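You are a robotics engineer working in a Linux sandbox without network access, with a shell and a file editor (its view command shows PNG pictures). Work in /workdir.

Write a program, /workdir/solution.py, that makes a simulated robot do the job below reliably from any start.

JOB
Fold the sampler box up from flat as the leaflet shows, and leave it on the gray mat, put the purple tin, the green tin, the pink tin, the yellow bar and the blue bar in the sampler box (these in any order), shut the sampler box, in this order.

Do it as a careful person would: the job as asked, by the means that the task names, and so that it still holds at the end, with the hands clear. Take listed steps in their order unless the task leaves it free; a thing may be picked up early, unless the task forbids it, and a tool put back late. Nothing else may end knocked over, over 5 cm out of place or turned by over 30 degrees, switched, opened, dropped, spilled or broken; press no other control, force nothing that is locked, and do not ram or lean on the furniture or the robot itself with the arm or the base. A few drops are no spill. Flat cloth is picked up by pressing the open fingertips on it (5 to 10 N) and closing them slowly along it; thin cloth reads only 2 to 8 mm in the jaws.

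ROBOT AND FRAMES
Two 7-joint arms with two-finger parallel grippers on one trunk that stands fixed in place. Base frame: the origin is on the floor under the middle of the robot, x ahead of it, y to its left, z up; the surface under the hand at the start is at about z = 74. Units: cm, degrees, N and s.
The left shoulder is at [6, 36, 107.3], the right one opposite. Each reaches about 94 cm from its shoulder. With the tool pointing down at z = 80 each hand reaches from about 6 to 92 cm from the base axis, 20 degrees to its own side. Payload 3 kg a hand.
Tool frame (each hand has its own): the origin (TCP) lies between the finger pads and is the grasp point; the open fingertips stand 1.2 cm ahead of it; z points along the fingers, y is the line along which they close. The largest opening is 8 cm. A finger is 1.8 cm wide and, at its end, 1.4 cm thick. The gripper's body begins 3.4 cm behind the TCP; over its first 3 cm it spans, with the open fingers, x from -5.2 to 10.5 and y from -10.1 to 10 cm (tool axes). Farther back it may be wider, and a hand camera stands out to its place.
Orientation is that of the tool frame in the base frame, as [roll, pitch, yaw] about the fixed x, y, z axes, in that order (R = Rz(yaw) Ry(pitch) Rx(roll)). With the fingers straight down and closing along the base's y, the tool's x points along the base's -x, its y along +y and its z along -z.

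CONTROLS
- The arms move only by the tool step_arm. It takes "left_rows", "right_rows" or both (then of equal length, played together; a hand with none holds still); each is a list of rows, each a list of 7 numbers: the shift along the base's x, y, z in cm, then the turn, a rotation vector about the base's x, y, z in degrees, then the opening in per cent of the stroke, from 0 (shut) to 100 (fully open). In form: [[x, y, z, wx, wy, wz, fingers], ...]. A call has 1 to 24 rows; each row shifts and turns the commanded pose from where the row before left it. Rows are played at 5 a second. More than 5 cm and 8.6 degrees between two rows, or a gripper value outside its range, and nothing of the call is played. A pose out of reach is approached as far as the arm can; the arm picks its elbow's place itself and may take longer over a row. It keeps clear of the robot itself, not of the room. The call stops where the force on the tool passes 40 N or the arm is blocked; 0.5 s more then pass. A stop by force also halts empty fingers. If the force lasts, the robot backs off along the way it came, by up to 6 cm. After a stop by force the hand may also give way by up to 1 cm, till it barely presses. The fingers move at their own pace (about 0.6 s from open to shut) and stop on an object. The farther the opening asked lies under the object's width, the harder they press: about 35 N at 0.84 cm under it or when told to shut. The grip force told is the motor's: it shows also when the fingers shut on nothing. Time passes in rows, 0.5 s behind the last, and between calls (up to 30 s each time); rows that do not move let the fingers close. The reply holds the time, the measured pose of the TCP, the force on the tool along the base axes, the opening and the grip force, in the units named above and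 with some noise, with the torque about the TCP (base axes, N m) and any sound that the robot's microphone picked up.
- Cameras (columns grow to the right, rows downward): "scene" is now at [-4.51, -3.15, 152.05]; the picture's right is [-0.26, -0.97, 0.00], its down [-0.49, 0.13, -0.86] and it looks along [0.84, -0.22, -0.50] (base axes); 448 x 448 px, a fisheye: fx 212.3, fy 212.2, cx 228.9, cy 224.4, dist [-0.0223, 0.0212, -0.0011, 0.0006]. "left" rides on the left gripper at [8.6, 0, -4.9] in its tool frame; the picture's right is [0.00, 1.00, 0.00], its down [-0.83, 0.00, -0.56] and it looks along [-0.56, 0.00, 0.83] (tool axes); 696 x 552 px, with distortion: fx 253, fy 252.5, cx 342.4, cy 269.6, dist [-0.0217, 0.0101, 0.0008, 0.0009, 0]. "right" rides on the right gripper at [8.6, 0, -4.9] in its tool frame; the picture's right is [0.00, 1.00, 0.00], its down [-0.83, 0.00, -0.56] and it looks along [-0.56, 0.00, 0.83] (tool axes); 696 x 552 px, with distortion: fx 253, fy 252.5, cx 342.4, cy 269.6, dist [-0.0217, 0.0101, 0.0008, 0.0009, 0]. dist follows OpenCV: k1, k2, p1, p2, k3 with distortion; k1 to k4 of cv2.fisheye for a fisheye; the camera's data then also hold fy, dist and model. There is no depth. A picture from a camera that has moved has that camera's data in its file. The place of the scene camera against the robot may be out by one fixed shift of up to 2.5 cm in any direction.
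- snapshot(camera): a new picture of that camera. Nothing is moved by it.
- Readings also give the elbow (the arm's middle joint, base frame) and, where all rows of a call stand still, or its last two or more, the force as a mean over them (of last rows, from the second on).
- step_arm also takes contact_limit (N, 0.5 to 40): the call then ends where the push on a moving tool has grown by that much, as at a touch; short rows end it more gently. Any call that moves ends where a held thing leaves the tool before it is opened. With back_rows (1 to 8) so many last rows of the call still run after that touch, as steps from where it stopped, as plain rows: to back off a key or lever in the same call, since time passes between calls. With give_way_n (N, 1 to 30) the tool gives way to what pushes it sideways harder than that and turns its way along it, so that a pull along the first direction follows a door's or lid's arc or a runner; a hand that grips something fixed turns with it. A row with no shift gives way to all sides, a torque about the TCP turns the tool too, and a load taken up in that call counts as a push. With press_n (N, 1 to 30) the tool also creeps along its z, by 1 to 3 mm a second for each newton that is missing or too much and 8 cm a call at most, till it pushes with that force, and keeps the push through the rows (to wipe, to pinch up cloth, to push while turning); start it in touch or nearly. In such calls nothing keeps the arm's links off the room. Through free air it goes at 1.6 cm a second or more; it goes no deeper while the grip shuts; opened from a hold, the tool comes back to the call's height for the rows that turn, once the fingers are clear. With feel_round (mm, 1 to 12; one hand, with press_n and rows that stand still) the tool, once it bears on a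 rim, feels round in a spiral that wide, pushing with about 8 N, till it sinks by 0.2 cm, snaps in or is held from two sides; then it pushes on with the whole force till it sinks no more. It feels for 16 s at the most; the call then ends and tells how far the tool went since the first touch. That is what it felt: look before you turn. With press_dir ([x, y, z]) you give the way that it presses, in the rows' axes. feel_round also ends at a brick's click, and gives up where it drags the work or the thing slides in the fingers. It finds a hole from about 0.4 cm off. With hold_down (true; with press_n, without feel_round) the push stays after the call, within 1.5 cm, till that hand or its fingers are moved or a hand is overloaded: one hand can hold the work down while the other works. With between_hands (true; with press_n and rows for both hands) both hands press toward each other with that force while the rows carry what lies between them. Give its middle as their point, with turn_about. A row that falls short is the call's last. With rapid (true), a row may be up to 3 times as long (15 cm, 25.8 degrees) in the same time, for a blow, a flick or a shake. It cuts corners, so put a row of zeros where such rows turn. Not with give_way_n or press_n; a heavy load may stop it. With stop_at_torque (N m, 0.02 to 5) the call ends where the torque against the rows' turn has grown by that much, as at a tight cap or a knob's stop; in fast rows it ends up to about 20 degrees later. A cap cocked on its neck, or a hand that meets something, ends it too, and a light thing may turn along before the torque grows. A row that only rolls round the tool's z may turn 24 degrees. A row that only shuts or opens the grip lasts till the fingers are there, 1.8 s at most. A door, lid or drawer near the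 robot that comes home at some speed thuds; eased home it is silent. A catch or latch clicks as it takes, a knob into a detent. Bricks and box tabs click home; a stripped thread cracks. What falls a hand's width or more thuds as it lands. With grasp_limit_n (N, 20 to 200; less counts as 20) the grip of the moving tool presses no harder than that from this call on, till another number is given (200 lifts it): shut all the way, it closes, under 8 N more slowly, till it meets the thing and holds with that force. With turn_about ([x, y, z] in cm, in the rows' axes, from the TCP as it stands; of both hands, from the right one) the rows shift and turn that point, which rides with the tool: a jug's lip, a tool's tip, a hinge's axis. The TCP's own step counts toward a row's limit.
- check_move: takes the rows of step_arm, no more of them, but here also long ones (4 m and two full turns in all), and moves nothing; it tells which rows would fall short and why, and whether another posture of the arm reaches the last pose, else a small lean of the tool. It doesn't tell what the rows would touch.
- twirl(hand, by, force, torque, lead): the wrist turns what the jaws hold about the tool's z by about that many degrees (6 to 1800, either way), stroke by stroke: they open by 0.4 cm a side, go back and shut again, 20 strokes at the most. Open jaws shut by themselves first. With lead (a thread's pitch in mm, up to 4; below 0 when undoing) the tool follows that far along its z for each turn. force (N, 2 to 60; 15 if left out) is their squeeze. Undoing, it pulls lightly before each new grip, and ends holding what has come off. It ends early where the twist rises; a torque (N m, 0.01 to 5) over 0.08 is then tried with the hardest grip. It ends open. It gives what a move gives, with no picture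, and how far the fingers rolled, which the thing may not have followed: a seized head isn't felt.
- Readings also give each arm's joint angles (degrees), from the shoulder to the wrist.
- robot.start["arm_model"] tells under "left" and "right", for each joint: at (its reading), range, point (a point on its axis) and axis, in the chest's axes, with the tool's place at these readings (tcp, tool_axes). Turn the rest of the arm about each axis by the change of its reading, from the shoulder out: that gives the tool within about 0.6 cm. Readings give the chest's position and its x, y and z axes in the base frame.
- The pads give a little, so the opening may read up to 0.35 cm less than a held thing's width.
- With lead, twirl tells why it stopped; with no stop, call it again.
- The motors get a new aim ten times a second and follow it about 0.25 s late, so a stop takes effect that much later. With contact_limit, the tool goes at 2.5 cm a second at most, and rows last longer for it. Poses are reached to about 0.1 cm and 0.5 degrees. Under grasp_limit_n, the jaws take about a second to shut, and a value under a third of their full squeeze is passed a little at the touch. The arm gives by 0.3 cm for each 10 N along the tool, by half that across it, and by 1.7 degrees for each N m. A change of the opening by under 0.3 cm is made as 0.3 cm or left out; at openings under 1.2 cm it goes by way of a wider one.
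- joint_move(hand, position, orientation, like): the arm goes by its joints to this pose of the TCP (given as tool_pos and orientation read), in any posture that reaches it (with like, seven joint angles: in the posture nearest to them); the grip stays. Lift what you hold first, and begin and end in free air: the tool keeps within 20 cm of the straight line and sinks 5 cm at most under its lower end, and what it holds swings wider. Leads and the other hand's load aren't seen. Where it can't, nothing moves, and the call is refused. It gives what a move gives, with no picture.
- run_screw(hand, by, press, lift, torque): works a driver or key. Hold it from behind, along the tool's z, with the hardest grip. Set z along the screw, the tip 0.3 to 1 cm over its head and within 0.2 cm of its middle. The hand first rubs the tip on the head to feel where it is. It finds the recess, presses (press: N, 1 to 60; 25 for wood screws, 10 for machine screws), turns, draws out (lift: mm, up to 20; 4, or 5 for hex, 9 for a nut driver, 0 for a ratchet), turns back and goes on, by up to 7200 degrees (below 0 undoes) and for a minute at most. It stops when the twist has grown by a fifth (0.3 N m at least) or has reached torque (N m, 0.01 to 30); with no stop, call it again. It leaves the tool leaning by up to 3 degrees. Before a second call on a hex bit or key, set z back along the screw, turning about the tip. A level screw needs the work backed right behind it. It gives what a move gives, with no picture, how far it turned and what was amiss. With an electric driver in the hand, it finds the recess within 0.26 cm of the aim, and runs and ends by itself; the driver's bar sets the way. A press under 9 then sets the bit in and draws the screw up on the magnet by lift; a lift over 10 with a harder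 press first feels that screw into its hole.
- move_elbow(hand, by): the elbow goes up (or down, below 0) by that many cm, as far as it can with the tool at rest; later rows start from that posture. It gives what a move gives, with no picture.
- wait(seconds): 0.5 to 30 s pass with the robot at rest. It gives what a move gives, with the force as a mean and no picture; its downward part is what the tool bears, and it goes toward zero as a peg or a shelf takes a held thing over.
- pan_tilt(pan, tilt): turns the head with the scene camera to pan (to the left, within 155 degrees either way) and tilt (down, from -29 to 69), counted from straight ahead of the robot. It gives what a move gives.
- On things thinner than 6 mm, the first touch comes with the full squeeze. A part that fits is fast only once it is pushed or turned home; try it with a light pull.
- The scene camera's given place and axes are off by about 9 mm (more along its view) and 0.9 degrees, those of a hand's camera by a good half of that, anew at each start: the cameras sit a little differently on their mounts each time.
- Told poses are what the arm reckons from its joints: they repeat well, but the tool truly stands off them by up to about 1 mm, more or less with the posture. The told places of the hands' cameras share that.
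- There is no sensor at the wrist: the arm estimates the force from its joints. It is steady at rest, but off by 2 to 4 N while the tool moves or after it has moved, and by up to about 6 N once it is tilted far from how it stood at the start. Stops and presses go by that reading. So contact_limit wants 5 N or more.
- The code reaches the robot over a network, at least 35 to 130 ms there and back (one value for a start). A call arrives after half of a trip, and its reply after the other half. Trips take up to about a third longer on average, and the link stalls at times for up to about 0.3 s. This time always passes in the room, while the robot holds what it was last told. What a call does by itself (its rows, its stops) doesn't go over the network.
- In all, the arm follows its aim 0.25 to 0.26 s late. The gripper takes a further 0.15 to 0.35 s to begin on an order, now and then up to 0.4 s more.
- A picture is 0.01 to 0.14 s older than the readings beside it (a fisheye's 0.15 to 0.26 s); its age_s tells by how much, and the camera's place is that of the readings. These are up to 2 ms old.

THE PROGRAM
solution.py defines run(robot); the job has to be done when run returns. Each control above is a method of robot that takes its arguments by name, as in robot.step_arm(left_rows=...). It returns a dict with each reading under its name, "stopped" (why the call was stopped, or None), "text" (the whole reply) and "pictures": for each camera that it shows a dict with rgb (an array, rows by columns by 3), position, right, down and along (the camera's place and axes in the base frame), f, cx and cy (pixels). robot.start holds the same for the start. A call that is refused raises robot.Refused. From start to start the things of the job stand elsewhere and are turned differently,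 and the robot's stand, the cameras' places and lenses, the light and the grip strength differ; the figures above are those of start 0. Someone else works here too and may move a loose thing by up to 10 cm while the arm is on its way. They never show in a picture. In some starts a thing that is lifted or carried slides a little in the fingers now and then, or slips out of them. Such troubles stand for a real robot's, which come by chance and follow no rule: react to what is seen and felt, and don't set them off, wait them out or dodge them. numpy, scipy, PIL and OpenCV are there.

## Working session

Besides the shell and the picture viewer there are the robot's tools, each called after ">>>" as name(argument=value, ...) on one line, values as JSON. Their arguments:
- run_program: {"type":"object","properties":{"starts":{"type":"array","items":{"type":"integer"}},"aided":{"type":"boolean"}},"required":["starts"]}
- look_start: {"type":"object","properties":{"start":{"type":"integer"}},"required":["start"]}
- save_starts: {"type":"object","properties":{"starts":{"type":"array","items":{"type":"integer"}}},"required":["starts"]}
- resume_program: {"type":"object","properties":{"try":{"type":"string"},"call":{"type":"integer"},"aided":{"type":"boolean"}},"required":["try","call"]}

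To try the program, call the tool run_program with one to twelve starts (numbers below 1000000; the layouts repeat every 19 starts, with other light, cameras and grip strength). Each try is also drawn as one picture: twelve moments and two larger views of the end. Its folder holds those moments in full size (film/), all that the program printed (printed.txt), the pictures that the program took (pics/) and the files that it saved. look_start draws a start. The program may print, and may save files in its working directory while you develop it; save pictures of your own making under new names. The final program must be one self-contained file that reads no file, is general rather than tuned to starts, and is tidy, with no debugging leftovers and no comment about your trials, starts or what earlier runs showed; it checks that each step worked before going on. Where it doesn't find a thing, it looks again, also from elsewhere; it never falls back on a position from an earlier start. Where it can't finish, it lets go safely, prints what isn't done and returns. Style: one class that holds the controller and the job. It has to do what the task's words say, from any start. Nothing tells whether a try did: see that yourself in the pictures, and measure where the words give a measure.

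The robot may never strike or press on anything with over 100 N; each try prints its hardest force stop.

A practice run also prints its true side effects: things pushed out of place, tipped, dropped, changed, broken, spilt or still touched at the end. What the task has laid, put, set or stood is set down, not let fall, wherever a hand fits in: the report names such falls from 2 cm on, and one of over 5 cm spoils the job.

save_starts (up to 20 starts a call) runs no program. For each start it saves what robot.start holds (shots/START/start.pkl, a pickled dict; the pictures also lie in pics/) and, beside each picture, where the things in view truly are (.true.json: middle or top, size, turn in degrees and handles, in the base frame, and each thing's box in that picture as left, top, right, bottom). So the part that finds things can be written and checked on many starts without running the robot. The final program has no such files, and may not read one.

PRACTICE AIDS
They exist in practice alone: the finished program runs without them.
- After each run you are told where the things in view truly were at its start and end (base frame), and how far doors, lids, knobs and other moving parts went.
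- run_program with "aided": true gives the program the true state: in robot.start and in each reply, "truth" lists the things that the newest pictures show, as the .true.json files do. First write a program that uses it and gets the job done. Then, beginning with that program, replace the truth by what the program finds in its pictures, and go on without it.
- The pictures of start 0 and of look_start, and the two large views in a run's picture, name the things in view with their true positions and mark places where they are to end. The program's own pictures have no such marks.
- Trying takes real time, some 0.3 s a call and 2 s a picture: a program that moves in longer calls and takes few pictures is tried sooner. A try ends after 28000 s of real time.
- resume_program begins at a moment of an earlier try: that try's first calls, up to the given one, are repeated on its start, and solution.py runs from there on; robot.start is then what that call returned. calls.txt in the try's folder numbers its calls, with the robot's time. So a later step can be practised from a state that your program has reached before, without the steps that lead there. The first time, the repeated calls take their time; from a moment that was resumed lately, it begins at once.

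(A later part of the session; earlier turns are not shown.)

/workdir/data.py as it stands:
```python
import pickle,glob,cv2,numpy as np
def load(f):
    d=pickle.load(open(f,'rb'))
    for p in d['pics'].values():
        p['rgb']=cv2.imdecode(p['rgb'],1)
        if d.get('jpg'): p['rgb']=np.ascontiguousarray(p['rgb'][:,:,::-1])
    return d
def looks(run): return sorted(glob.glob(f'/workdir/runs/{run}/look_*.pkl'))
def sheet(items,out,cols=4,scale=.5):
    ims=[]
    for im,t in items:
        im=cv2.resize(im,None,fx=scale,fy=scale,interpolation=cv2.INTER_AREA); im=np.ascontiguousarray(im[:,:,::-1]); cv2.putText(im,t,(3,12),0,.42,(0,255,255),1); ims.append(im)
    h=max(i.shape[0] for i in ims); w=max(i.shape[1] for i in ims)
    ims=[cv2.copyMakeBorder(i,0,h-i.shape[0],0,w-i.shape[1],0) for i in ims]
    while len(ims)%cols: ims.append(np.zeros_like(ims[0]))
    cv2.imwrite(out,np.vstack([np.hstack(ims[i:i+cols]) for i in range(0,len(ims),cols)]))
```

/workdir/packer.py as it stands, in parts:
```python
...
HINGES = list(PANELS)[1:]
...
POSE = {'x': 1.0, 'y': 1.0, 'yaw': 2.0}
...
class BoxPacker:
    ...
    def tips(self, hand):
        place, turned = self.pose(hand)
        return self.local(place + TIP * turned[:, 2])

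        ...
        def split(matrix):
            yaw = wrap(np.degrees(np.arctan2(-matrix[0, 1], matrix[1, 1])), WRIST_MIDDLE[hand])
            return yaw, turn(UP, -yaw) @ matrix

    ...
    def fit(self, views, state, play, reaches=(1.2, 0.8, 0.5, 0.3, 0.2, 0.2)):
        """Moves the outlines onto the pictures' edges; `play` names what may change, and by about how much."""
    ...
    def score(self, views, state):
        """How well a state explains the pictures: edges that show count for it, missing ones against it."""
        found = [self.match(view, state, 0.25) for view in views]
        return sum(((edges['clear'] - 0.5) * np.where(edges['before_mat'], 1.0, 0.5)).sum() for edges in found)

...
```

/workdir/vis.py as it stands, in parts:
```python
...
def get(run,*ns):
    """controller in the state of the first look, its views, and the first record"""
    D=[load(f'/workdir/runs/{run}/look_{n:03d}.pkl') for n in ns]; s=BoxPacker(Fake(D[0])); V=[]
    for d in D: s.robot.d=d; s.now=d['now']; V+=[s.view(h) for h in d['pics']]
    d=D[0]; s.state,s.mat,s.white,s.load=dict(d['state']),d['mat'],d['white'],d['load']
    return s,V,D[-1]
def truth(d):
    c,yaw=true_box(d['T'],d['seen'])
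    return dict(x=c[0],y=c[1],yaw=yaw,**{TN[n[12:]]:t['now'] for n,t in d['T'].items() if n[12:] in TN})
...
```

>>> run_program(starts=[114,124,116,115,112,102], aided=true)

```text
start 114: the program ran to its end; ended at 657 s after 410 calls; force stops 0; side effects: none; picture: runs/079_start114/film.png
truly, at the start (base frame, cm): sampler box middle [57.6, -7.1, 74.2], turned -158.0 degrees; gray mat top [62.1, -11.0, 74.0], turned -90.0 degrees; purple tin middle [60.6, 37.3, 75.9], turned 34.0 degrees; sampler box inside top [57.7, -7.2, 74.3], turned -158.0 degrees; green tin middle [65.7, 29.9, 75.9], turned 34.0 degrees; pink tin middle [70.7, 22.4, 75.9], turned 34.0 degrees; yellow bar middle [56.6, 29.8, 75.9], turned 34.0 degrees; blue bar middle [62.2, 21.5, 75.9], turned 34.0 degrees; sampler box left back ear middle [72.3, -12.2, 74.2], turned to 0.0 degrees (shut 90.0, open 0.0); box leaflet middle [90.1, -11.0, 87.3], turned -90.0 degrees; sampler box left side middle [68.6, -2.8, 74.2], turned to 0.0 degrees (shut 90.0, open 0.0); sampler box back wall middle [61.4, -16.6, 74.2], turned to -0.0 degrees (shut 90.0, open 0.0); sampler box left lid wing middle [75.1, -22.0, 74.2], turned to 0.0 degrees (shut 90.0, open 0.0); sampler box lid middle [65.0, -25.6, 74.2], turned to 0.0 degrees (shut 90.0, open 0.0); sampler box left front ear middle [64.8, 6.7, 74.2], turned to -0.0 degrees (shut 90.0, open 0.0); sampler box front wall middle [53.9, 2.4, 74.2], turned to -0.0 degrees (shut 90.0, open 0.0)
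truly, at the end (base frame, cm): sampler box wall top middle [57.7, -6.3, 79.4], turned to 87.8 degrees (shut 90.0, open 0.0); sampler box lid flap middle [57.8, -7.0, 77.3], turned to 88.0 degrees (shut 90.0, open 0.0); sampler box front wall middle [57.7, -6.0, 76.8], turned to 89.5 degrees (shut 90.0, open 0.0); sampler box lid middle [58.1, -14.2, 79.5], turned to 91.7 degrees (shut 90.0, open 0.0); sampler box left side middle [67.2, -13.2, 76.8], turned to 89.2 degrees (shut 90.0, open 0.0); sampler box right side middle [48.9, -14.0, 76.8], turned to 89.2 degrees (shut 90.0, open 0.0); sampler box back wall middle [58.3, -21.3, 76.8], turned to 87.6 degrees (shut 90.0, open 0.0); guest towel middle [79.6, -60.3, 75.9], its own corners [[74.0, -49.4, 74.3], [72.4, -63.2, 75.9], [68.6, -71.2, 74.7], [81.4, -50.6, 79.0]], 33% lying open; cream prep board middle [62.6, 27.8, 74.5], turned 34.0 degrees; box leaflet middle [90.1, -11.0, 87.3], turned -90.0 degrees
truly, parts that move: sampler box left back ear turns from 90 (shut) to 0 (open) degrees: 0 at the start, -9.2 to 172 on the way, 89.5 at the end; sampler box left side turns from 90 (shut) to 0 (open) degrees: 0 at the start, 0 to 140.4 on the way, 89.2 at the end; sampler box back wall turns from 90 (shut) to 0 (open) degrees: -0 at the start, -0.3 to 90.6 on the way, 87.6 at the end; sampler box left lid wing turns from 90 (shut) to 0 (open) degrees: 0 at the start, 0 to 170.3 on the way, 95 at the end; sampler box lid turns from 90 (shut) to 0 (open) degrees: 0 at the start, -0.5 to 91.7 on the way, 91.7 at the end; sampler box left front ear turns from 90 (shut) to 0 (open) degrees: -0 at the start, -9.2 to 172 on the way, 89.6 at the end; sampler box front wall turns from 90 (shut) to 0 (open) degrees: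 -0 at the start, -0 to 90.6 on the way, 89.5 at the end; sampler box right lid wing turns from 90 (shut) to 0 (open) degrees: 0 at the start, 0 to 168.2 on the way, 94.2 at the end
pack the yellow bar: the fingers did not get down beside the yellow bar
again: pack the yellow bar t=523 #327
The box is folded, packed and shut.

start 124: the program ran to its end; ended at 43 s after 36 calls; force stops 0; side effects: none; picture: runs/079_start124/film.png
truly, at the start (base frame, cm): sampler box middle [58.9, -17.3, 74.2], turned -155.0 degrees; gray mat top [62.1, -11.0, 74.0], turned -90.0 degrees; purple tin middle [63.0, 24.7, 75.9], turned 111.0 degrees; sampler box inside top [58.9, -17.4, 74.3], turned -155.0 degrees; green tin middle [71.4, 28.0, 75.9], turned 111.0 degrees; pink tin middle [79.8, 31.2, 75.9], turned 111.0 degrees; yellow bar middle [69.5, 19.1, 75.9], turned 111.0 degrees; blue bar middle [78.8, 22.7, 75.9], turned 111.0 degrees; cream prep board middle [72.8, 24.5, 74.5], turned 111.0 degrees; sampler box back wall middle [63.2, -26.5, 74.2], turned to -0.0 degrees (shut 90.0, open 0.0); sampler box right side middle [48.2, -22.3, 74.2], turned to -0.0 degrees (shut 90.0, open 0.0); sampler box right back ear middle [52.6, -31.5, 74.2], turned to 0.0 degrees (shut 90.0, open 0.0); sampler box left side middle [69.5, -12.3, 74.2], turned to -0.0 degrees (shut 90.0, open 0.0); sampler box left back ear middle [73.8, -21.5, 74.2], turned to 0.0 degrees (shut 90.0, open 0.0); sampler box front wall middle [54.5, -8.1, 74.2], turned to -0.0 degrees (shut 90.0, open 0.0); sampler box lid middle [67.4, -35.4, 74.2], turned to 0.0 degrees (shut 90.0, open 0.0)
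truly, at the end (base frame, cm): sampler box middle [53.7, -14.0, 74.2], turned -173.0 degrees; gray mat top [62.1, -11.0, 74.0], turned -90.0 degrees; purple tin middle [63.0, 24.7, 75.9], turned 111.0 degrees; sampler box inside top [53.7, -14.2, 74.3], turned -173.0 degrees; green tin middle [71.4, 28.0, 75.9], turned 111.0 degrees; pink tin middle [79.8, 31.2, 75.9], turned 111.0 degrees; yellow bar middle [69.5, 19.1, 75.9], turned 111.0 degrees; blue bar middle [78.8, 22.7, 75.9], turned 111.0 degrees; sampler box back wall middle [55.0, -24.1, 74.2], turned to 0.0 degrees (shut 90.0, open 0.0); sampler box right back ear middle [43.3, -25.5, 74.2], turned to 0.0 degrees (shut 90.0, open 0.0); sampler box lid middle [56.2, -33.8, 74.2], turned to -0.0 degrees (shut 90.0, open 0.0); sampler box right lid wing middle [45.6, -35.5, 74.2], turned to 0.0 degrees (shut 90.0, open 0.0); sampler box right side middle [42.0, -15.5, 74.2], turned to 0.0 degrees (shut 90.0, open 0.0); sampler box left back ear middle [66.6, -22.6, 74.2], turned to 0.0 degrees (shut 90.0, open 0.0); sampler box left lid wing middle [66.9, -32.8, 74.2], turned to 0.0 degrees (shut 90.0, open 0.0); sampler box left side middle [65.4, -12.5, 74.2], turned to 0.0 degrees (shut 90.0, open 0.0)
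truly, parts that move: sampler box back wall turns from 90 (shut) to 0 (open) degrees: -0 at the start, -0 to -0 on the way, 0 at the end; sampler box right side turns from 90 (shut) to 0 (open) degrees: -0 at the start, -0 to -0 on the way, 0 at the end; sampler box right back ear turns from 90 (shut) to 0 (open) degrees: 0 at the start, 0 to 0 on the way, 0 at the end; sampler box left side turns from 90 (shut) to 0 (open) degrees: -0 at the start, -0 to -0 on the way, 0 at the end; sampler box left back ear turns from 90 (shut) to 0 (open) degrees: 0 at the start, 0 to 0 on the way, 0 at the end; sampler box front wall turns from 90 (shut) to 0 (open) degrees: -0 at the start, -0 to -0 on the way, -0 at the end; sampler box lid turns from 90 (shut) to 0 (open) degrees: 0 at the start, 0 to 0 on the way, -0 at the end; sampler box right lid wing turns from 90 (shut) to 0 (open) degrees: 0 at the start, 0 to 0 on the way, 0 at the end
fold the near side: stopped in row 1 (left hand): the arm was blocked (arm near the other arm); the commanded pose is now the measured one
Not done: "fold the near side" and the steps after it (stopped in row 1 (left hand): the arm was blocked (arm near the other arm); the commanded pose is now the measured one).
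The hands are not clear (stopped in row 1 (left hand): the arm was blocked (arm near the other arm); the commanded pose is now the measured one).

start 116: the program ran to its end; ended at 755 s after 465 calls; force stops 1, the hardest at 52 N; side effects: none; picture: runs/079_start116/film.png
truly, at the start (base frame, cm): sampler box middle [63.7, -1.5, 74.2], turned 172.0 degrees; gray mat top [62.1, -1.0, 74.0], turned -90.0 degrees; purple tin middle [74.1, 40.3, 75.9], turned -54.0 degrees; sampler box inside top [63.7, -1.7, 74.3], turned 172.0 degrees; green tin middle [66.8, 35.0, 75.9], turned -54.0 degrees; pink tin middle [59.6, 29.6, 75.9], turned -54.0 degrees; yellow bar middle [66.4, 44.0, 75.9], turned -54.0 degrees; blue bar middle [58.3, 38.1, 75.9], turned -54.0 degrees; sampler box right back ear middle [50.8, -10.0, 74.2], turned to 0.0 degrees (shut 90.0, open 0.0); sampler box right side middle [52.1, 0.0, 74.2], turned to -0.0 degrees (shut 90.0, open 0.0); sampler box right lid wing middle [50.4, -20.2, 74.2], turned to 0.0 degrees (shut 90.0, open 0.0); sampler box back wall middle [62.4, -11.6, 74.2], turned to -0.0 degrees (shut 90.0, open 0.0); sampler box right front ear middle [53.4, 10.1, 74.2], turned to -0.0 degrees (shut 90.0, open 0.0); sampler box lid middle [61.1, -21.3, 74.2], turned to 0.0 degrees (shut 90.0, open 0.0); sampler box front wall middle [65.1, 8.6, 74.2], turned to -0.0 degrees (shut 90.0, open 0.0); sampler box wall top middle [65.5, 11.5, 74.2], turned to -0.0 degrees (shut 90.0, open 0.0)
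truly, at the end (base frame, cm): sampler box wall top middle [57.0, 2.9, 79.4], turned to 87.7 degrees (shut 90.0, open 0.0); sampler box front wall middle [57.0, 3.2, 76.8], turned to 89.5 degrees (shut 90.0, open 0.0); sampler box lid flap middle [57.0, 2.2, 77.3], turned to 87.8 degrees (shut 90.0, open 0.0); sampler box inner wall middle [57.0, 2.6, 76.8], turned to 91.5 degrees (shut 90.0, open 0.0); sampler box lid middle [57.4, -5.0, 79.5], turned to 91.9 degrees (shut 90.0, open 0.0); sampler box left side middle [66.5, -3.9, 76.8], turned to 89.2 degrees (shut 90.0, open 0.0); sampler box right side middle [48.2, -4.8, 76.8], turned to 89.2 degrees (shut 90.0, open 0.0); sampler box back wall middle [57.7, -12.0, 76.8], turned to 87.7 degrees (shut 90.0, open 0.0); guest towel middle [79.6, -50.2, 75.9], its own corners [[74.0, -39.3, 74.3], [72.4, -53.2, 75.9], [68.6, -61.2, 74.7], [81.5, -40.6, 79.0]], 33% lying open; cream prep board middle [64.6, 37.9, 74.5], turned -54.0 degrees; box leaflet middle [90.1, -1.0, 87.3], turned -90.0 degrees
truly, parts that move: sampler box right back ear turns from 90 (shut) to 0 (open) degrees: 0 at the start, -7 to 172 on the way, 89.5 at the end; sampler box right side turns from 90 (shut) to 0 (open) degrees: -0 at the start, -0 to 139.3 on the way, 89.2 at the end; sampler box right lid wing turns from 90 (shut) to 0 (open) degrees: 0 at the start, 0 to 167.8 on the way, 94.3 at the end; sampler box back wall turns from 90 (shut) to 0 (open) degrees: -0 at the start, -0.4 to 90.6 on the way, 87.7 at the end; sampler box right front ear turns from 90 (shut) to 0 (open) degrees: -0 at the start, -7 to 172 on the way, 89.6 at the end; sampler box lid turns from 90 (shut) to 0 (open) degrees: 0 at the start, -0.4 to 91.9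 on the way, 91.9 at the end; sampler box front wall turns from 90 (shut) to 0 (open) degrees: -0 at the start, -0 to 90.5 on the way, 89.5 at the end; sampler box wall top turns from 90 (shut) to 0 (open) degrees: -0 at the start, -0.1 to 97.1 on the way, 87.7 at the end
fold the front: stopped in row 2 (left hand): the force on the tool passed its limit at 52 N (the readings are from after the stop); the commanded pose is now the measured one
again: fold the front t=335 #220
The box is folded, packed and shut.

start 115: the program ran to its end; ended at 673 s after 399 calls; force stops 0; side effects: none; picture: runs/079_start115/film.png
truly, at the start (base frame, cm): sampler box middle [63.4, -13.1, 74.2], turned -176.0 degrees; gray mat top [62.1, -11.0, 74.0], turned -90.0 degrees; purple tin middle [78.3, 31.3, 75.9], turned -42.0 degrees; sampler box inside top [63.4, -13.3, 74.3], turned -176.0 degrees; green tin middle [72.2, 24.6, 75.9], turned -42.0 degrees; pink tin middle [66.1, 18.0, 75.9], turned -42.0 degrees; yellow bar middle [70.0, 33.5, 75.9], turned -42.0 degrees; blue bar middle [63.2, 26.1, 75.9], turned -42.0 degrees; sampler box right side middle [51.6, -14.0, 74.2], turned to -0.0 degrees (shut 90.0, open 0.0); sampler box right front ear middle [50.9, -3.9, 74.2], turned to -0.0 degrees (shut 90.0, open 0.0); sampler box front wall middle [62.6, -3.0, 74.2], turned to -0.0 degrees (shut 90.0, open 0.0); sampler box right back ear middle [52.4, -24.1, 74.2], turned to 0.0 degrees (shut 90.0, open 0.0); sampler box wall top middle [62.4, -0.1, 74.2], turned to -0.0 degrees (shut 90.0, open 0.0); sampler box back wall middle [64.1, -23.3, 74.2], turned to -0.0 degrees (shut 90.0, open 0.0); sampler box inner wall middle [62.1,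 2.8, 74.2], turned to -0.0 degrees (shut 90.0, open 0.0); sampler box left side middle [75.1, -12.2, 74.2], turned to -0.0 degrees (shut 90.0, open 0.0)
truly, at the end (base frame, cm): sampler box middle [58.1, -13.0, 74.2], turned -179.0 degrees; sampler box wall top middle [58.0, -5.7, 79.4], turned to 88.2 degrees (shut 90.0, open 0.0); sampler box front wall middle [58.0, -5.4, 76.8], turned to 89.5 degrees (shut 90.0, open 0.0); sampler box lid flap middle [58.0, -6.4, 77.2], turned to 87.5 degrees (shut 90.0, open 0.0); sampler box inner wall middle [58.0, -6.0, 76.8], turned to 91.0 degrees (shut 90.0, open 0.0); sampler box lid middle [58.1, -13.7, 79.4], turned to 92.2 degrees (shut 90.0, open 0.0); sampler box right side middle [48.9, -13.1, 76.8], turned to 89.3 degrees (shut 90.0, open 0.0); sampler box left side middle [67.3, -12.9, 76.8], turned to 89.3 degrees (shut 90.0, open 0.0); sampler box back wall middle [58.2, -20.7, 76.8], turned to 87.7 degrees (shut 90.0, open 0.0); guest towel middle [79.6, -60.2, 75.9], its own corners [[74.0, -49.3, 74.3], [72.4, -63.2, 75.9], [68.6, -71.2, 74.7], [81.5, -50.6, 79.0]], 33% lying open; cream prep board middle [69.5, 27.1, 74.5], turned -42.0 degrees; box leaflet middle [90.1, -11.0, 87.3], turned -90.0 degrees
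truly, parts that move: sampler box right side turns from 90 (shut) to 0 (open) degrees: -0 at the start, -0 to 141.3 on the way, 89.3 at the end; sampler box right front ear turns from 90 (shut) to 0 (open) degrees: -0 at the start, -11.1 to 172 on the way, 89.6 at the end; sampler box front wall turns from 90 (shut) to 0 (open) degrees: -0 at the start, -0 to 90.5 on the way, 89.5 at the end; sampler box right back ear turns from 90 (shut) to 0 (open) degrees: 0 at the start, -11.1 to 172 on the way, 89.5 at the end; sampler box wall top turns from 90 (shut) to 0 (open) degrees: -0 at the start, -0.1 to 98.5 on the way, 88.2 at the end; sampler box back wall turns from 90 (shut) to 0 (open) degrees: -0 at the start, -0 to 90.6 on the way, 87.7 at the end; sampler box inner wall turns from 90 (shut) to 0 (open) degrees: -0 at the start, -0 to 107.5 on the way, 91 at the end; sampler box left side turns from 90 (shut) to 0 (open) degrees: -0 at the start, -0 to 140.5 on the way, 89.3 at the end
pack the yellow bar: the fingers missed the yellow bar
again: pack the yellow bar t=535 #316
The box is folded, packed and shut.

start 112: the program ran to its end; ended at 628 s after 391 calls; force stops 0; side effects: none; picture: runs/079_start112/film.png
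truly, at the start (base frame, cm): sampler box middle [59.0, -12.3, 74.2], turned -173.0 degrees; gray mat top [57.1, -11.0, 74.0], turned -90.0 degrees; purple tin middle [53.9, 22.3, 75.9], turned 129.0 degrees; sampler box inside top [59.0, -12.4, 74.3], turned -173.0 degrees; green tin middle [61.0, 27.9, 75.9], turned 129.0 degrees; pink tin middle [68.0, 33.5, 75.9], turned 129.0 degrees; yellow bar middle [61.8, 18.9, 75.9], turned 129.0 degrees; blue bar middle [69.6, 25.1, 75.9], turned 129.0 degrees; cream prep board middle [63.3, 25.0, 74.5], turned 129.0 degrees; sampler box back wall middle [60.3, -22.4, 74.2], turned to -0.0 degrees (shut 90.0, open 0.0); sampler box lid middle [61.6, -32.1, 74.2], turned to 0.0 degrees (shut 90.0, open 0.0); sampler box right back ear middle [48.7, -23.9, 74.2], turned to 0.0 degrees (shut 90.0, open 0.0); sampler box inner wall middle [56.9, 3.6, 74.2], turned to -0.0 degrees (shut 90.0, open 0.0); sampler box left back ear middle [71.9, -20.8, 74.2], turned to 0.0 degrees (shut 90.0, open 0.0); sampler box right lid wing middle [51.0, -33.8, 74.2], turned to 0.0 degrees (shut 90.0, open 0.0); sampler box left lid wing middle [72.3, -31.0, 74.2], turned to 0.0 degrees (shut 90.0, open 0.0)
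truly, at the end (base frame, cm): sampler box middle [58.4, -12.6, 74.2], turned -178.0 degrees; sampler box wall top middle [58.2, -5.3, 79.4], turned to 87.8 degrees (shut 90.0, open 0.0); sampler box lid flap middle [58.2, -6.0, 77.5], turned to 88.7 degrees (shut 90.0, open 0.0); sampler box front wall middle [58.2, -5.0, 76.8], turned to 89.5 degrees (shut 90.0, open 0.0); sampler box lid middle [58.4, -13.2, 79.5], turned to 91.0 degrees (shut 90.0, open 0.0); sampler box left side middle [67.6, -12.3, 76.8], turned to 89.2 degrees (shut 90.0, open 0.0); sampler box right side middle [49.3, -12.9, 76.8], turned to 89.2 degrees (shut 90.0, open 0.0); sampler box back wall middle [58.6, -20.2, 76.8], turned to 87.9 degrees (shut 90.0, open 0.0); guest towel middle [74.6, -60.2, 75.9], its own corners [[69.0, -49.3, 74.3], [67.4, -63.2, 75.9], [63.6, -71.2, 74.7], [76.5, -50.6, 79.0]], 33% lying open; cream prep board middle [63.3, 25.0, 74.5], turned 129.0 degrees; box leaflet middle [85.1, -11.0, 87.3], turned -90.0 degrees
truly, parts that move: sampler box back wall turns from 90 (shut) to 0 (open) degrees: -0 at the start, -0.1 to 90.6 on the way, 87.9 at the end; sampler box lid turns from 90 (shut) to 0 (open) degrees: 0 at the start, -0.2 to 91 on the way, 91 at the end; sampler box right back ear turns from 90 (shut) to 0 (open) degrees: 0 at the start, -12 to 172 on the way, 92.7 at the end; sampler box inner wall turns from 90 (shut) to 0 (open) degrees: -0 at the start, -0 to 107.9 on the way, 91.4 at the end; sampler box left back ear turns from 90 (shut) to 0 (open) degrees: 0 at the start, -7.9 to 172 on the way, 92.6 at the end; sampler box right lid wing turns from 90 (shut) to 0 (open) degrees: 0 at the start, 0 to 168.7 on the way, 94.6 at the end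; sampler box left lid wing turns from 90 (shut) to 0 (open) degrees: 0 at the start, 0 to 169.1 on the way, 94.6 at the end; sampler box lid flap turns from 90 (shut) to 0 (open) degrees: 0 at the start, 0 to 123.9 on the way, 88.7 at the end
The box is folded, packed and shut.

start 102: the program ran to its end; ended at 720 s after 428 calls; force stops 0; side effects: none; picture: runs/079_start102/film.png
truly, at the start (base frame, cm): sampler box middle [57.2, -8.2, 74.2], turned -160.0 degrees; gray mat top [62.1, -11.0, 74.0], turned -90.0 degrees; purple tin middle [64.5, 22.4, 75.9], turned -104.0 degrees; sampler box inside top [57.3, -8.3, 74.3], turned -160.0 degrees; green tin middle [55.8, 24.6, 75.9], turned -104.0 degrees; pink tin middle [47.1, 26.8, 75.9], turned -104.0 degrees; yellow bar middle [62.5, 30.8, 75.9], turned -104.0 degrees; blue bar middle [52.8, 33.2, 75.9], turned -104.0 degrees; sampler box right side middle [46.1, -12.1, 74.2], turned to 0.0 degrees (shut 90.0, open 0.0); sampler box right front ear middle [42.7, -2.5, 74.2], turned to -0.0 degrees (shut 90.0, open 0.0); sampler box front wall middle [53.8, 1.4, 74.2], turned to -0.0 degrees (shut 90.0, open 0.0); cream prep board middle [56.7, 28.2, 74.5], turned -104.0 degrees; sampler box wall top middle [52.8, 4.2, 74.2], turned to -0.0 degrees (shut 90.0, open 0.0); sampler box right back ear middle [49.5, -21.7, 74.2], turned to 0.0 degrees (shut 90.0, open 0.0); sampler box inner wall middle [51.9, 6.9, 74.2], turned to -0.0 degrees (shut 90.0, open 0.0); sampler box back wall middle [60.6, -17.8, 74.2], turned to -0.0 degrees (shut 90.0, open 0.0)
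truly, at the end (base frame, cm): sampler box wall top middle [57.9, -5.1, 79.4], turned to 87.8 degrees (shut 90.0, open 0.0); sampler box front wall middle [57.9, -4.8, 76.8], turned to 89.5 degrees (shut 90.0, open 0.0); sampler box lid flap middle [58.0, -5.8, 77.2], turned to 87.4 degrees (shut 90.0, open 0.0); sampler box inner wall middle [57.9, -5.4, 76.8], turned to 91.4 degrees (shut 90.0, open 0.0); sampler box lid middle [58.4, -13.0, 79.4], turned to 92.4 degrees (shut 90.0, open 0.0); sampler box left side middle [67.5, -11.8, 76.8], turned to 89.3 degrees (shut 90.0, open 0.0); sampler box right side middle [49.2, -13.0, 76.8], turned to 89.3 degrees (shut 90.0, open 0.0); sampler box back wall middle [58.9, -20.0, 76.8], turned to 87.8 degrees (shut 90.0, open 0.0); guest towel middle [79.6, -60.2, 75.9], its own corners [[74.0, -49.3, 74.3], [72.4, -63.2, 75.9], [68.6, -71.2, 74.7], [81.5, -50.6, 79.0]], 33% lying open; cream prep board middle [56.7, 28.2, 74.5], turned -104.0 degrees; box leaflet middle [90.1, -11.0, 87.3], turned -90.0 degrees
truly, parts that move: sampler box right side turns from 90 (shut) to 0 (open) degrees: 0 at the start, -0.1 to 141.7 on the way, 89.3 at the end; sampler box right front ear turns from 90 (shut) to 0 (open) degrees: -0 at the start, -11.9 to 172 on the way, 89.6 at the end; sampler box front wall turns from 90 (shut) to 0 (open) degrees: -0 at the start, -0 to 90.5 on the way, 89.5 at the end; sampler box wall top turns from 90 (shut) to 0 (open) degrees: -0 at the start, -0 to 97.7 on the way, 87.8 at the end; sampler box right back ear turns from 90 (shut) to 0 (open) degrees: 0 at the start, -11.9 to 172 on the way, 90.5 at the end; sampler box inner wall turns from 90 (shut) to 0 (open) degrees: -0 at the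 start, -0 to 107.5 on the way, 91.4 at the end; sampler box back wall turns from 90 (shut) to 0 (open) degrees: -0 at the start, -0.3 to 90.6 on the way, 87.8 at the end; sampler box right lid wing turns from 90 (shut) to 0 (open) degrees: 0 at the start, 0 to 167.6 on the way, 94.2 at the end
fold the near wing: stopped in row 16 (right hand): the force on the tool changed by as much as was asked; the commanded pose now lies on the row's line, as far along as the tool got
again: fold the near wing t=334 #208
again: fold the flap t=451 #267
The box is folded, packed and shut.
```

```bash
cd /workdir; cut -c1-250 runs/079_start124/trace.txt; tail -14 runs/079_start124/calls.txt; awk '/== fold the front/,/== fold the near wing/' runs/079_start116/trace.txt | cut -c1-200 | head -20; python3 - <<'EOF'
import sys,glob; sys.path.insert(0,'/workdir')
from data import *
for f in sorted(glob.glob('/workdir/runs/079_start124/look_*.pkl')):
    d=load(f); w=d['now']
    print(f[-7:-4],d['tag'][-18:],*(f"{h[0]} {np.round(w[h+'_tool_pos'])} {np.round(w[h+'_joint angles'])} el {np.round(w[h+'_elbow'])}" for h in('left','right')))
EOF
```

```text
  calibrate True mat [ 62. -11.] L8 209:0.83 254:0.84 111:0.88 184:0.88 190:0.86 167:0.85 218:0.87 231:0.87 at 58.9 -17.3 205.1 err -0.01 -0.03 -0.1 
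== fold the near side t=16 #12
  look L10 353:0.85 at 58.9 -17.3 205.2 err -0.05 0.00 0.2 
  look L12 124:0.85 at 53.9 -14.8 195.4 err 0.02 -0.05 0.2 
  look L14 95:0.85 at 53.4 -14.2 190.6 err 0.02 -0.06 -0.2 
  look L16 94:0.87 at 53.4 -14.0 189.5 err 0.03 -0.02 0.1 
  look L18 95:0.86 at 53.5 -14.0 188.4 err -0.00 -0.08 0.3 
  look L20 95:0.86 at 53.7 -14.0 187.2 err 0.02 -0.04 0.0 
  STOP t=38 #32 stopped in row 1 (left hand): the arm was blocked (arm near the other arm); the commanded pose is now the measured one
  at stop t=38 #32 q6=17| L -0.4 -9.3 20.0 F -2 1 1 g8.0 | R 2.1 9.7 0.3 F 2 1 0 g8.0 | box 0.0 -0.0 y-0 
>> fold the near side: stopped in row 1 (left hand): the arm was blocked (arm near the other arm); the commanded pose is now the measured one
  STOP t=39 #33 stopped in row 7 (left hand): the arm was blocked (arm near the other arm); the commanded pose is now the measured one
  at stop t=39 #33 q6=18| L -0.4 -9.3 20.2 F 0 0 1 g8.0 | R 2.1 9.7 0.5 F 1 -1 2 g8.0 | box 0.0 -0.0 y-0 
  STOP t=40 #34 stopped in row 1 (left hand): the arm was blocked (arm near the other arm); the commanded pose is now the measured one
  at stop t=40 #34 q6=18| L -0.4 -9.3 20.2 F 0 0 1 g8.0 | R 2.1 9.7 0.5 F -0 -0 2 g8.0 | box 0.0 -0.0 y-0 
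>> Not done: "fold the near side" and the steps after it (stopped in row 1 (left hand): the arm was blocked (arm near the other arm); the commanded pose is now the measured one).
  STOP t=42 #35 stopped in row 7 (left hand): the arm was blocked (arm near the other arm); the commanded pose is now the measured one
  at stop t=42 #35 q6=18| L -0.4 -9.3 20.4 F 0 2 1 g8.0 | R 2.1 9.7 1.1 F 1 -1 2 g8.0 | box 0.0 -0.0 y-0 
  STOP t=43 #36 stopped in row 1 (left hand): the arm was blocked (arm near the other arm); the commanded pose is now the measured one
  at stop t=43 #36 q6=18| L -0.4 -9.4 20.4 F 1 1 1 g8.0 | R 2.1 9.7 1.1 F 2 -0 0 g8.0 | box 0.0 -0.0 y-0 
>> The hands are not clear (stopped in row 1 (left hand): the arm was blocked (arm near the other arm); the commanded pose is now the measured one).
23 31.7 s step_arm
24 31.7 s snapshot
25 31.9 s snapshot
26 34.1 s step_arm
27 34.2 s snapshot
28 34.4 s snapshot
29 36.6 s step_arm
30 36.6 s snapshot
31 36.8 s snapshot
32 37.5 s step_arm
33 39.3 s step_arm
34 40.0 s step_arm
35 41.9 s step_arm
36 42.6 s step_arm
== fold the front t=217 #141
  swing 1.9 s [-13.  25.  36. 126.  -7.  30. -64.] [-0.02  0.04 -0.  ]
  look L58 201:0.91 at 57.7 -4.0 180.2 err 0.01 -0.11 0.2 
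  look L59 72:0.91 at 58.0 -4.0 180.2 err 0.11 -0.14 0.2 
floor 0.010 t=235 #155 q6=16| L 5.8 -20.9 0.5 F 1 -0 2 g0.0 | R 0.1 6.7 0.7 F 2 2 20 g0.0 | box 0.0 -0.1 y-0 nBE=96 nS=88 fBE=97 fS=88
one t=241 #157 q6=17| L 5.8 -20.9 0.5 F -0 2 1 g0.0 | R 0.1 6.8 0.7 F 2 3 21 g0.0 | box 0.0 -0.1 y-0 IW=1
two t=248 #159 q6=18| L 5.8 -14.3 8.3 F 0 -0 1 g0.0 | R 0.0 6.8 0.7 F 2 2 20 g0.0 | box 0.0 -0.1 y-0 
  look L60 44:0.71 at 58.1 -4.2 180.0 err 0.06 -0.29 -0.0 FW -0:42 WT 0:17 IW 0:19
up t=251 #161 q6=9| L 5.8 -6.3 8.0 F 1 2 1 g0.6 | R 0.1 6.6 0.7 F 1 3 20 g0.0 | box 0.1 -0.3 y0 
on t=253 #162 q6=8| L 5.8 -5.4 6.8 F 1 2 2 g0.6 | R 0.1 6.6 0.7 F 2 2 21 g0.0 | box 0.1 -0.3 y0 
creased t=257 #164 q6=7| L 5.8 -5.3 5.5 F 2 2 2 g0.6 | R 0.2 16.0 4.1 F 1 2 -0 g8.0 | box 0.1 -0.3 y0 nBE=94 nS=81 nFE=86 fBE=94
astride t=265 #168 q6=7| L 5.8 -7.5 6.3 F 0 1 1 g7.6 | R -0.0 16.1 0.5 F 2 2 14 g8.0 | box 0.1 -0.3 y0 
in t=269 #170 q6=16| L 5.8 -6.5 1.2 F 1 2 2 g2.8 | R -0.0 16.1 0.5 F 2 1 14 g8.0 | box 0.1 -0.3 y0 nFE=88
pads t=276 #173 q6=19| L 5.7 -7.1 1.3 F 2 2 2 g0.2 | R 0.0 16.1 2.8 F 1 2 1 g8.0 | box 0.1 0.0 y1 nFE=91
down t=288 #185 q6=19| L 5.5 -7.1 0.5 F 9 -7 36 g0.2 | R 0.1 16.1 2.9 F 1 2 1 g8.0 | box 0.3 0.1 y1 nS=92 FW=1
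pads t=295 #188 q6=19| L 5.8 -7.1 1.6 F 1 1 2 g0.2 | R 0.0 16.1 2.8 F 1 2 1 g8.0 | box 0.4 0.0 y1 nS=81
down t=308 #200 q6=19| L 5.5 -7.1 0.4 F 5 -5 30 g0.2 | R 0.1 16.1 2.9 F 1 2 1 g8.0 | box 0.6 0.1 y1 nS=92
pads t=315 #203 q6=19| L 5.8 -7.0 1.7 F 1 2 2 g0.2 | R 0.0 16.1 2.8 F 1 2 1 g8.0 | box 0.8 0.1 y1 nS=81
  STOP t=328 #215 stopped in row 2 (left hand): the force on the tool passed its limit at 52 N (the readings are from after the stop); the commanded pose is now the mea
  at stop t=328 #215 q6=19| L 5.6 -7.0 0.4 F 0 1 2 g0.2 | R 0.0 16.1 2.8 F 1 2 1 g8.0 | box 1.1 0.1 y1 nS=92
001 e/calibrate/survey l [ 54.  30. 109.] [  5. -12.   2. 129.   0.  63. -83.] el [  8.  35. 140.] r [ 54. -40. 109.] [  6. -12. -10. 129.  -2.  63. -93.] el [  7. -37. 140.]
002 e/calibrate/survey l [ 54.  30. 109.] [  5. -12.   2. 129.   0.  63. -83.] el [  8.  35. 140.] r [ 54. -40. 109.] [  6. -12. -10. 129.  -2.  63. -93.] el [  7. -37. 140.]
003 alibrate/calibrate l [ 55. -12.  89.] [ 64.  38. -24.  94.  18.  52. 119.] el [ 20.  14. 128.] r [ 68. -42.  85.] [  3.  30. -10. 111.   8.  40. -71.] el [ 29. -36. 130.]
004 alibrate/calibrate l [ 55. -12.  89.] [ 64.  38. -24.  94.  18.  52. 119.] el [ 20.  14. 128.] r [ 68. -42.  85.] [  3.  30. -10. 111.   8.  40. -71.] el [ 29. -36. 130.]
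005 alibrate/calibrate l [50. -9. 89.] [ 53.  27.  -8. 110.   5.  44.  42.] el [ 20.  20. 132.] r [ 64. -34.  89.] [ 20.  20. -19. 121.  11.  40.  -6.] el [ 24. -32. 134.]
006 alibrate/calibrate l [50. -9. 89.] [ 53.  27.  -8. 110.   5.  44.  42.] el [ 20.  20. 132.] r [ 64. -34.  89.] [ 20.  20. -19. 121.  11.  40.  -6.] el [ 24. -32. 134.]
007 alibrate/calibrate l [52. -6. 95.] [ 39.  20.   3. 110.  -2.  50. -47.] el [ 20.  24. 134.] r [ 69. -37.  95.] [  6.  21.  -8. 108.   4.  51. -94.] el [ 25. -35. 134.]
008 alibrate/calibrate l [52. -6. 95.] [ 39.  20.   3. 110.  -2.  50. -47.] el [ 20.  24. 134.] r [ 69. -37.  95.] [  6.  21.  -8. 108.   4.  51. -94.] el [ 25. -35. 134.]
009 side/act/slide_box l [53. -5. 95.] [ 41.  20.  -0. 110.   0.  50. -24.] el [ 20.  24. 134.] r [ 64. -28.  85.] [ 24.  26. -16. 120.  12.  36. -25.] el [ 26. -30. 132.]
010 side/act/slide_box l [53. -5. 95.] [ 41.  20.  -0. 110.   0.  50. -24.] el [ 20.  24. 134.] r [ 64. -28.  85.] [ 24.  26. -16. 120.  12.  36. -25.] el [ 26. -30. 132.]
011 fely/act/slide_box l [53. -5. 95.] [ 41.  20.  -0. 110.   0.  50. -24.] el [ 20.  24. 134.] r [ 55. -25.  76.] [ 32.  31. -16. 133.  26.  19.   2.] el [ 27. -26. 130.]
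012 side/act/slide_box l [53. -5. 95.] [ 41.  20.  -0. 110.   0.  50. -24.] el [ 20.  24. 134.] r [ 55. -25.  76.] [ 32.  31. -16. 133.  26.  19.   2.] el [ 27. -26. 130.]
013 fely/act/slide_box l [53. -5. 95.] [ 41.  20.  -0. 110.   0.  50. -24.] el [ 20.  24. 134.] r [ 53. -25.  76.] [ 38.  30. -19. 135.  32.  18.  21.] el [ 26. -24. 131.]
014 side/act/slide_box l [53. -5. 95.] [ 41.  20.  -0. 110.   0.  50. -24.] el [ 20.  24. 134.] r [ 53. -25.  76.] [ 38.  30. -19. 135.  32.  18.  21.] el [ 26. -24. 131.]
015 fely/act/slide_box l [53. -5. 95.] [ 41.  20.  -0. 110.   0.  50. -24.] el [ 20.  24. 134.] r [ 53. -24.  76.] [ 38.  30. -19. 136.  32.  18.  38.] el [ 25. -24. 131.]
016 side/act/slide_box l [53. -5. 95.] [ 41.  20.  -0. 110.   0.  50. -24.] el [ 20.  24. 134.] r [ 53. -24.  76.] [ 38.  30. -19. 136.  32.  18.  38.] el [ 25. -24. 131.]
017 fely/act/slide_box l [53. -5. 95.] [ 41.  20.  -0. 110.   0.  50. -24.] el [ 20.  24. 134.] r [ 53. -24.  76.] [ 37.  30. -17. 136.  30.  17.  54.] el [ 26. -24. 131.]
018 side/act/slide_box l [53. -5. 95.] [ 41.  20.  -0. 110.   0.  50. -24.] el [ 20.  24. 134.] r [ 53. -24.  76.] [ 37.  30. -17. 136.  30.  17.  54.] el [ 26. -24. 131.]
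019 fely/act/slide_box l [53. -5. 95.] [ 41.  20.  -0. 110.   0.  50. -24.] el [ 20.  24. 134.] r [ 53. -24.  76.] [ 37.  30. -18. 136.  31.  17.  68.] el [ 26. -24. 131.]
020 side/act/slide_box l [53. -5. 95.] [ 41.  20.  -0. 110.   0.  50. -24.] el [ 20.  24. 134.] r [ 53. -24.  76.] [ 37.  30. -18. 136.  31.  17.  68.] el [ 26. -24. 131.]
```

View /workdir/runs/079_start124/film.png

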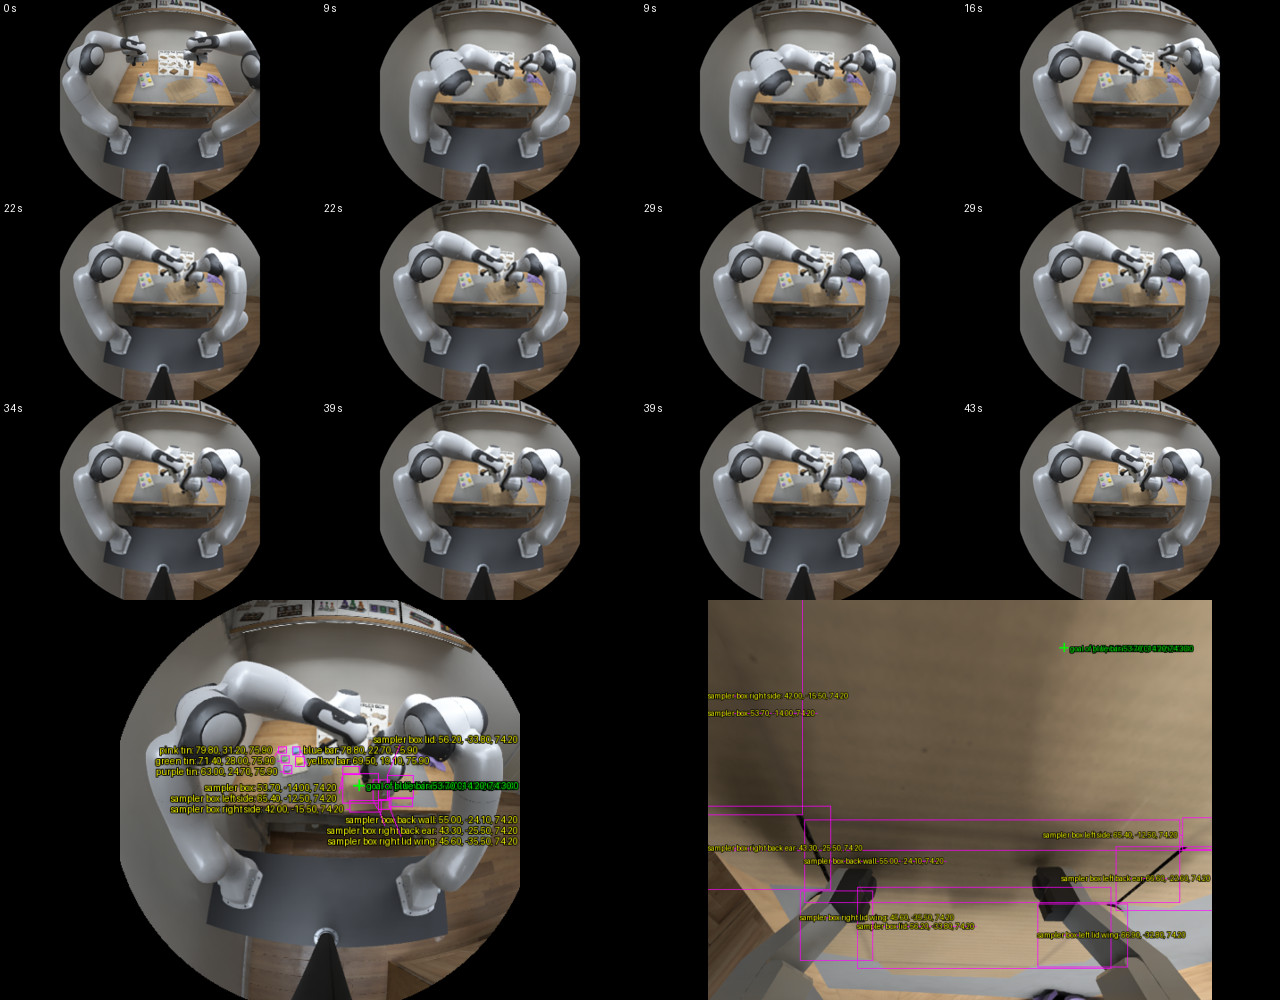

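```bash
cd /workdir && cat > t_exp.py <<'EOF'
from vis import *
import glob,pickle
for f in sorted(glob.glob('/workdir/runs/0[567]*/look_*.pkl')):
    if int(f.split('/')[3][:3])<57: continue
    tag=pickle.load(open(f,'rb'))['tag']
    if not(tag.endswith('crease_front') or tag.endswith('shut_lid')): continue
    run,n=f.split('/')[3],int(f[-7:-4]); s,V,d=get(run,n)
    if V[0]['hand']!='left': continue
    z=s.tips('left')[2]
    if tag.endswith('front'):
        if z>9.3: continue
        e=dict(front=42,top=17,inner=19)
    else:
        if s.tips('left')[1]>-12 or s.tips('right')[1]>8: continue
        e=dict(back=90,lid=55)
    st={**s.state,**e}; st=s.fit(V,st,{**POSE,**{k:6.0 for k in HINGES if st[k]>5}})
    T=truth(d); print(run[:3],run[9:],tag[-5:],'%.0f/%.0f'%(s.score(V,st),s.score(V,s.state)),'T',round(T[list(e)[0]]),end=' | ')
EOF
python3 t_exp.py; echo; awk '/== fold the near wing/,/== raise/' runs/079_start102/trace.txt | cut -c1-190 | grep -v "^done\|^==" | head -40
```

```text
057 42 t_lid 112/60 T 91 | 057 51 t_lid 112/70 T 91 | 057 52 t_lid 115/70 T 91 | 057 53 t_lid 102/37 T 91 | 057 54 t_lid 106/59 T 91 | 059 55 front 59/22 T 39 | 059 55 t_lid 102/71 T 91 | 059 56 front 62/32 T 40 | 059 56 t_lid 108/65 T 91 | 059 57 front 68/30 T 39 | 059 57 t_lid 103/77 T 91 | 059 59 front 54/29 T 40 | 059 59 t_lid 112/75 T 90 | 059 60 front 54/25 T 40 | 059 60 t_lid 106/69 T 90 | 059 62 front 61/38 T 40 | 059 62 t_lid 106/63 T 90 | 059 63 front 55/28 T 39 | 059 63 t_lid 99/58 T 91 | 059 65 front 59/32 T 39 | 069 100 front 54/33 T 39 | 069 100 t_lid 97/43 T 91 | 069 102 front 51/29 T 39 | 069 102 t_lid 107/64 T 90 | 069 108 front 50/20 T 38 | 069 108 t_lid 111/72 T 91 | 073 111 front 53/25 T 40 | 073 111 t_lid 112/62 T 91 | 079 102 front 50/30 T 40 | 079 102 t_lid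 114/69 T 91 | 079 112 front 64/30 T 40 | 079 112 t_lid 105/62 T 91 | 079 114 front 56/31 T 40 | 079 114 t_lid 114/62 T 90 | 079 115 front 53/32 T 40 | 079 115 t_lid 105/61 T 90 | 079 116 front 45/62 T 0 | 079 116 front 66/41 T 40 | 079 116 t_lid 115/48 T 91 | 
  look L63 117:0.85 at 57.9 -13.8 181.2 err -0.01 0.04 -0.0 
  look L64 75:0.82 at 58.0 -13.8 181.0 err 0.04 0.08 0.0 
floor 0.010 t=315 #200 q6=10| L -1.6 14.8 0.8 F -6 0 18 g7.9 | R 15.2 23.6 0.6 F -1 -0 -1 g0.0 | box 0.0 0.1 y-0 fS=89
one t=319 #201 q6=10| L -1.7 14.7 0.8 F -5 -1 19 g7.9 | R 15.2 23.6 0.6 F 0 -0 1 g0.0 | box 0.1 -0.0 y1 nW=7
  STOP t=323 #202 stopped in row 16 (right hand): the force on the tool changed by as much as was asked; the commanded pose now lies on the row's line, as far along as 
  at stop t=323 #202 q6=15| L -1.7 14.7 0.8 F -0 -1 2 g8.0 | R 12.1 23.6 3.2 F -0 -1 -1 g0.0 | box -0.2 -0.2 y3 nW=30
>> fold the near wing: stopped in row 16 (right hand): the force on the tool changed by as much as was asked; the commanded pose now lies on the row's line, as far along as the tool got
  elbows [[ 26.  26. 131.]
 [ 21. -44. 135.]] -> [ 26.  26. 131.  21. -42. 136.] None clock: 334.3 left_tool_pos: [57.84, -1.9, 89.27] left_orientation: [179.7, -0.1, 90.9] left_contact_force: [0.4, -3.3, 0.3] left_to
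  review nW=28 L66 122:0.93 155:0.86 at 58.3 -13.6 184.4 err 0.07 0.07 -0.1 
>> again: fold the near wing t=334 #208
  look L67 111:0.87 at 58.1 -13.6 184.6 err -0.05 0.09 0.3 
  look L68 69:0.88 at 58.3 -13.7 184.4 err -0.06 0.01 0.2 
two t=354 #219 q6=10| L -1.6 14.7 0.8 F -3 -1 20 g8.0 | R 11.3 23.6 3.6 F 4 1 -3 g0.0 | box 0.1 -0.0 y1 nW=75
end t=356 #220 q6=19| L -1.6 14.7 0.8 F -3 -1 20 g8.0 | R 6.9 23.6 1.0 F -1 -0 3 g0.0 | box 0.1 -0.0 y1 nW=168
  review nW=95 L70 130:0.95 151:0.89 at 58.1 -13.4 184.6 err 0.10 0.03 0.1 
  look L71 93:0.92 at 58.2 -13.4 184.4 err 0.19 0.02 0.2 
  look L72 63:0.95 at 58.2 -13.5 184.7 err 0.13 -0.01 0.2 
floor 0.060 t=387 #238 q6=22| L 1.7 14.8 0.8 F 6 -4 21 g8.0 | R -15.3 23.6 0.6 F 1 -0 0 g0.0 | box 0.1 -0.0 y-1 
one t=391 #239 q6=24| L 1.8 14.8 0.8 F 5 -3 20 g8.0 | R -15.3 23.6 0.6 F 0 -1 -0 g0.0 | box 0.0 0.1 y-1 
two t=395 #240 q6=25| L 1.8 14.8 0.8 F 4 -2 19 g8.0 | R -11.6 23.7 4.2 F -7 -0 6 g0.0 | box -0.1 0.1 y-1 fW=65
end t=397 #241 q6=24| L 1.8 14.8 0.8 F 5 -2 20 g8.0 | R -6.7 23.5 0.6 F -4 -0 5 g0.0 | box -0.1 0.1 y-1 fW=172
  review fW=99 L74 111:0.97 148:0.92 at 58.2 -13.2 184.1 err 0.02 -0.02 -0.1 
  look L75 98:0.94 at 58.2 -13.3 184.4 err -0.04 -0.09 0.4 
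  look L76 73:0.94 at 58.5 -13.5 183.8 err 0.21 -0.09 -0.2 
floor 0.050 t=429 #259 q6=18| L -2.0 15.8 0.8 F 6 -4 21 g8.0 | R 5.5 33.6 0.6 F -0 0 -1 g0.0 | box 0.2 -0.1 y0 
one t=434 #260 q6=19| L -2.1 15.8 0.8 F 6 -5 22 g8.0 | R 5.5 33.5 0.6 F 0 -0 0 g0.0 | box 0.1 -0.1 y0 
two t=437 #261 q6=21| L -2.1 15.8 0.8 F 5 -4 21 g8.0 | R 5.5 29.6 3.7 F -1 0 -1 g0.0 | box 0.0 -0.1 y0 
end t=440 #262 q6=28| L -2.1 15.8 0.8 F 5 -4 21 g8.0 | R 5.5 26.6 2.4 F -2 -1 2 g0.0 | box 0.0 -0.1 y0 
  review FL=3 L78 105:0.98 147:0.92 at 58.4 -13.1 183.9 err 0.05 -0.00 0.2 
>> again: fold the flap t=451 #267
  look L79 96:0.93 at 58.3 -13.2 184.0 err -0.02 -0.06 0.3 
  look L80 71:0.96 at 58.7 -13.4 183.4 err 0.23 -0.01 -0.4 
floor 0.040 t=469 #279 q6=18| L -1.9 15.7 0.8 F 5 -5 22 g8.0 | R 5.5 33.6 0.5 F -1 0 -0 g0.0 | box 0.2 -0.0 y1 fBE=97
one t=473 #280 q6=19| L -1.9 15.6 0.8 F 5 -6 22 g8.0 | R 5.5 33.5 0.6 F 1 0 1 g0.0 | box 0.1 -0.1 y-0 FL=8
two t=477 #281 q6=21| L -1.9 15.6 0.8 F 4 -6 21 g8.0 | R 5.4 29.8 3.8 F -1 3 1 g0.0 | box 0.1 -0.1 y-0 FL=72
end t=480 #282 q6=28| L -2.0 15.6 0.8 F 4 -6 22 g8.0 | R 5.6 26.5 2.3 F -2 1 4 g0.0 | box 0.1 -0.1 y-0 FL=125
  review FL=64 L82 106:0.98 145:0.95 at 58.5 -13.0 183.6 err 0.05 0.07 0.2 
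```

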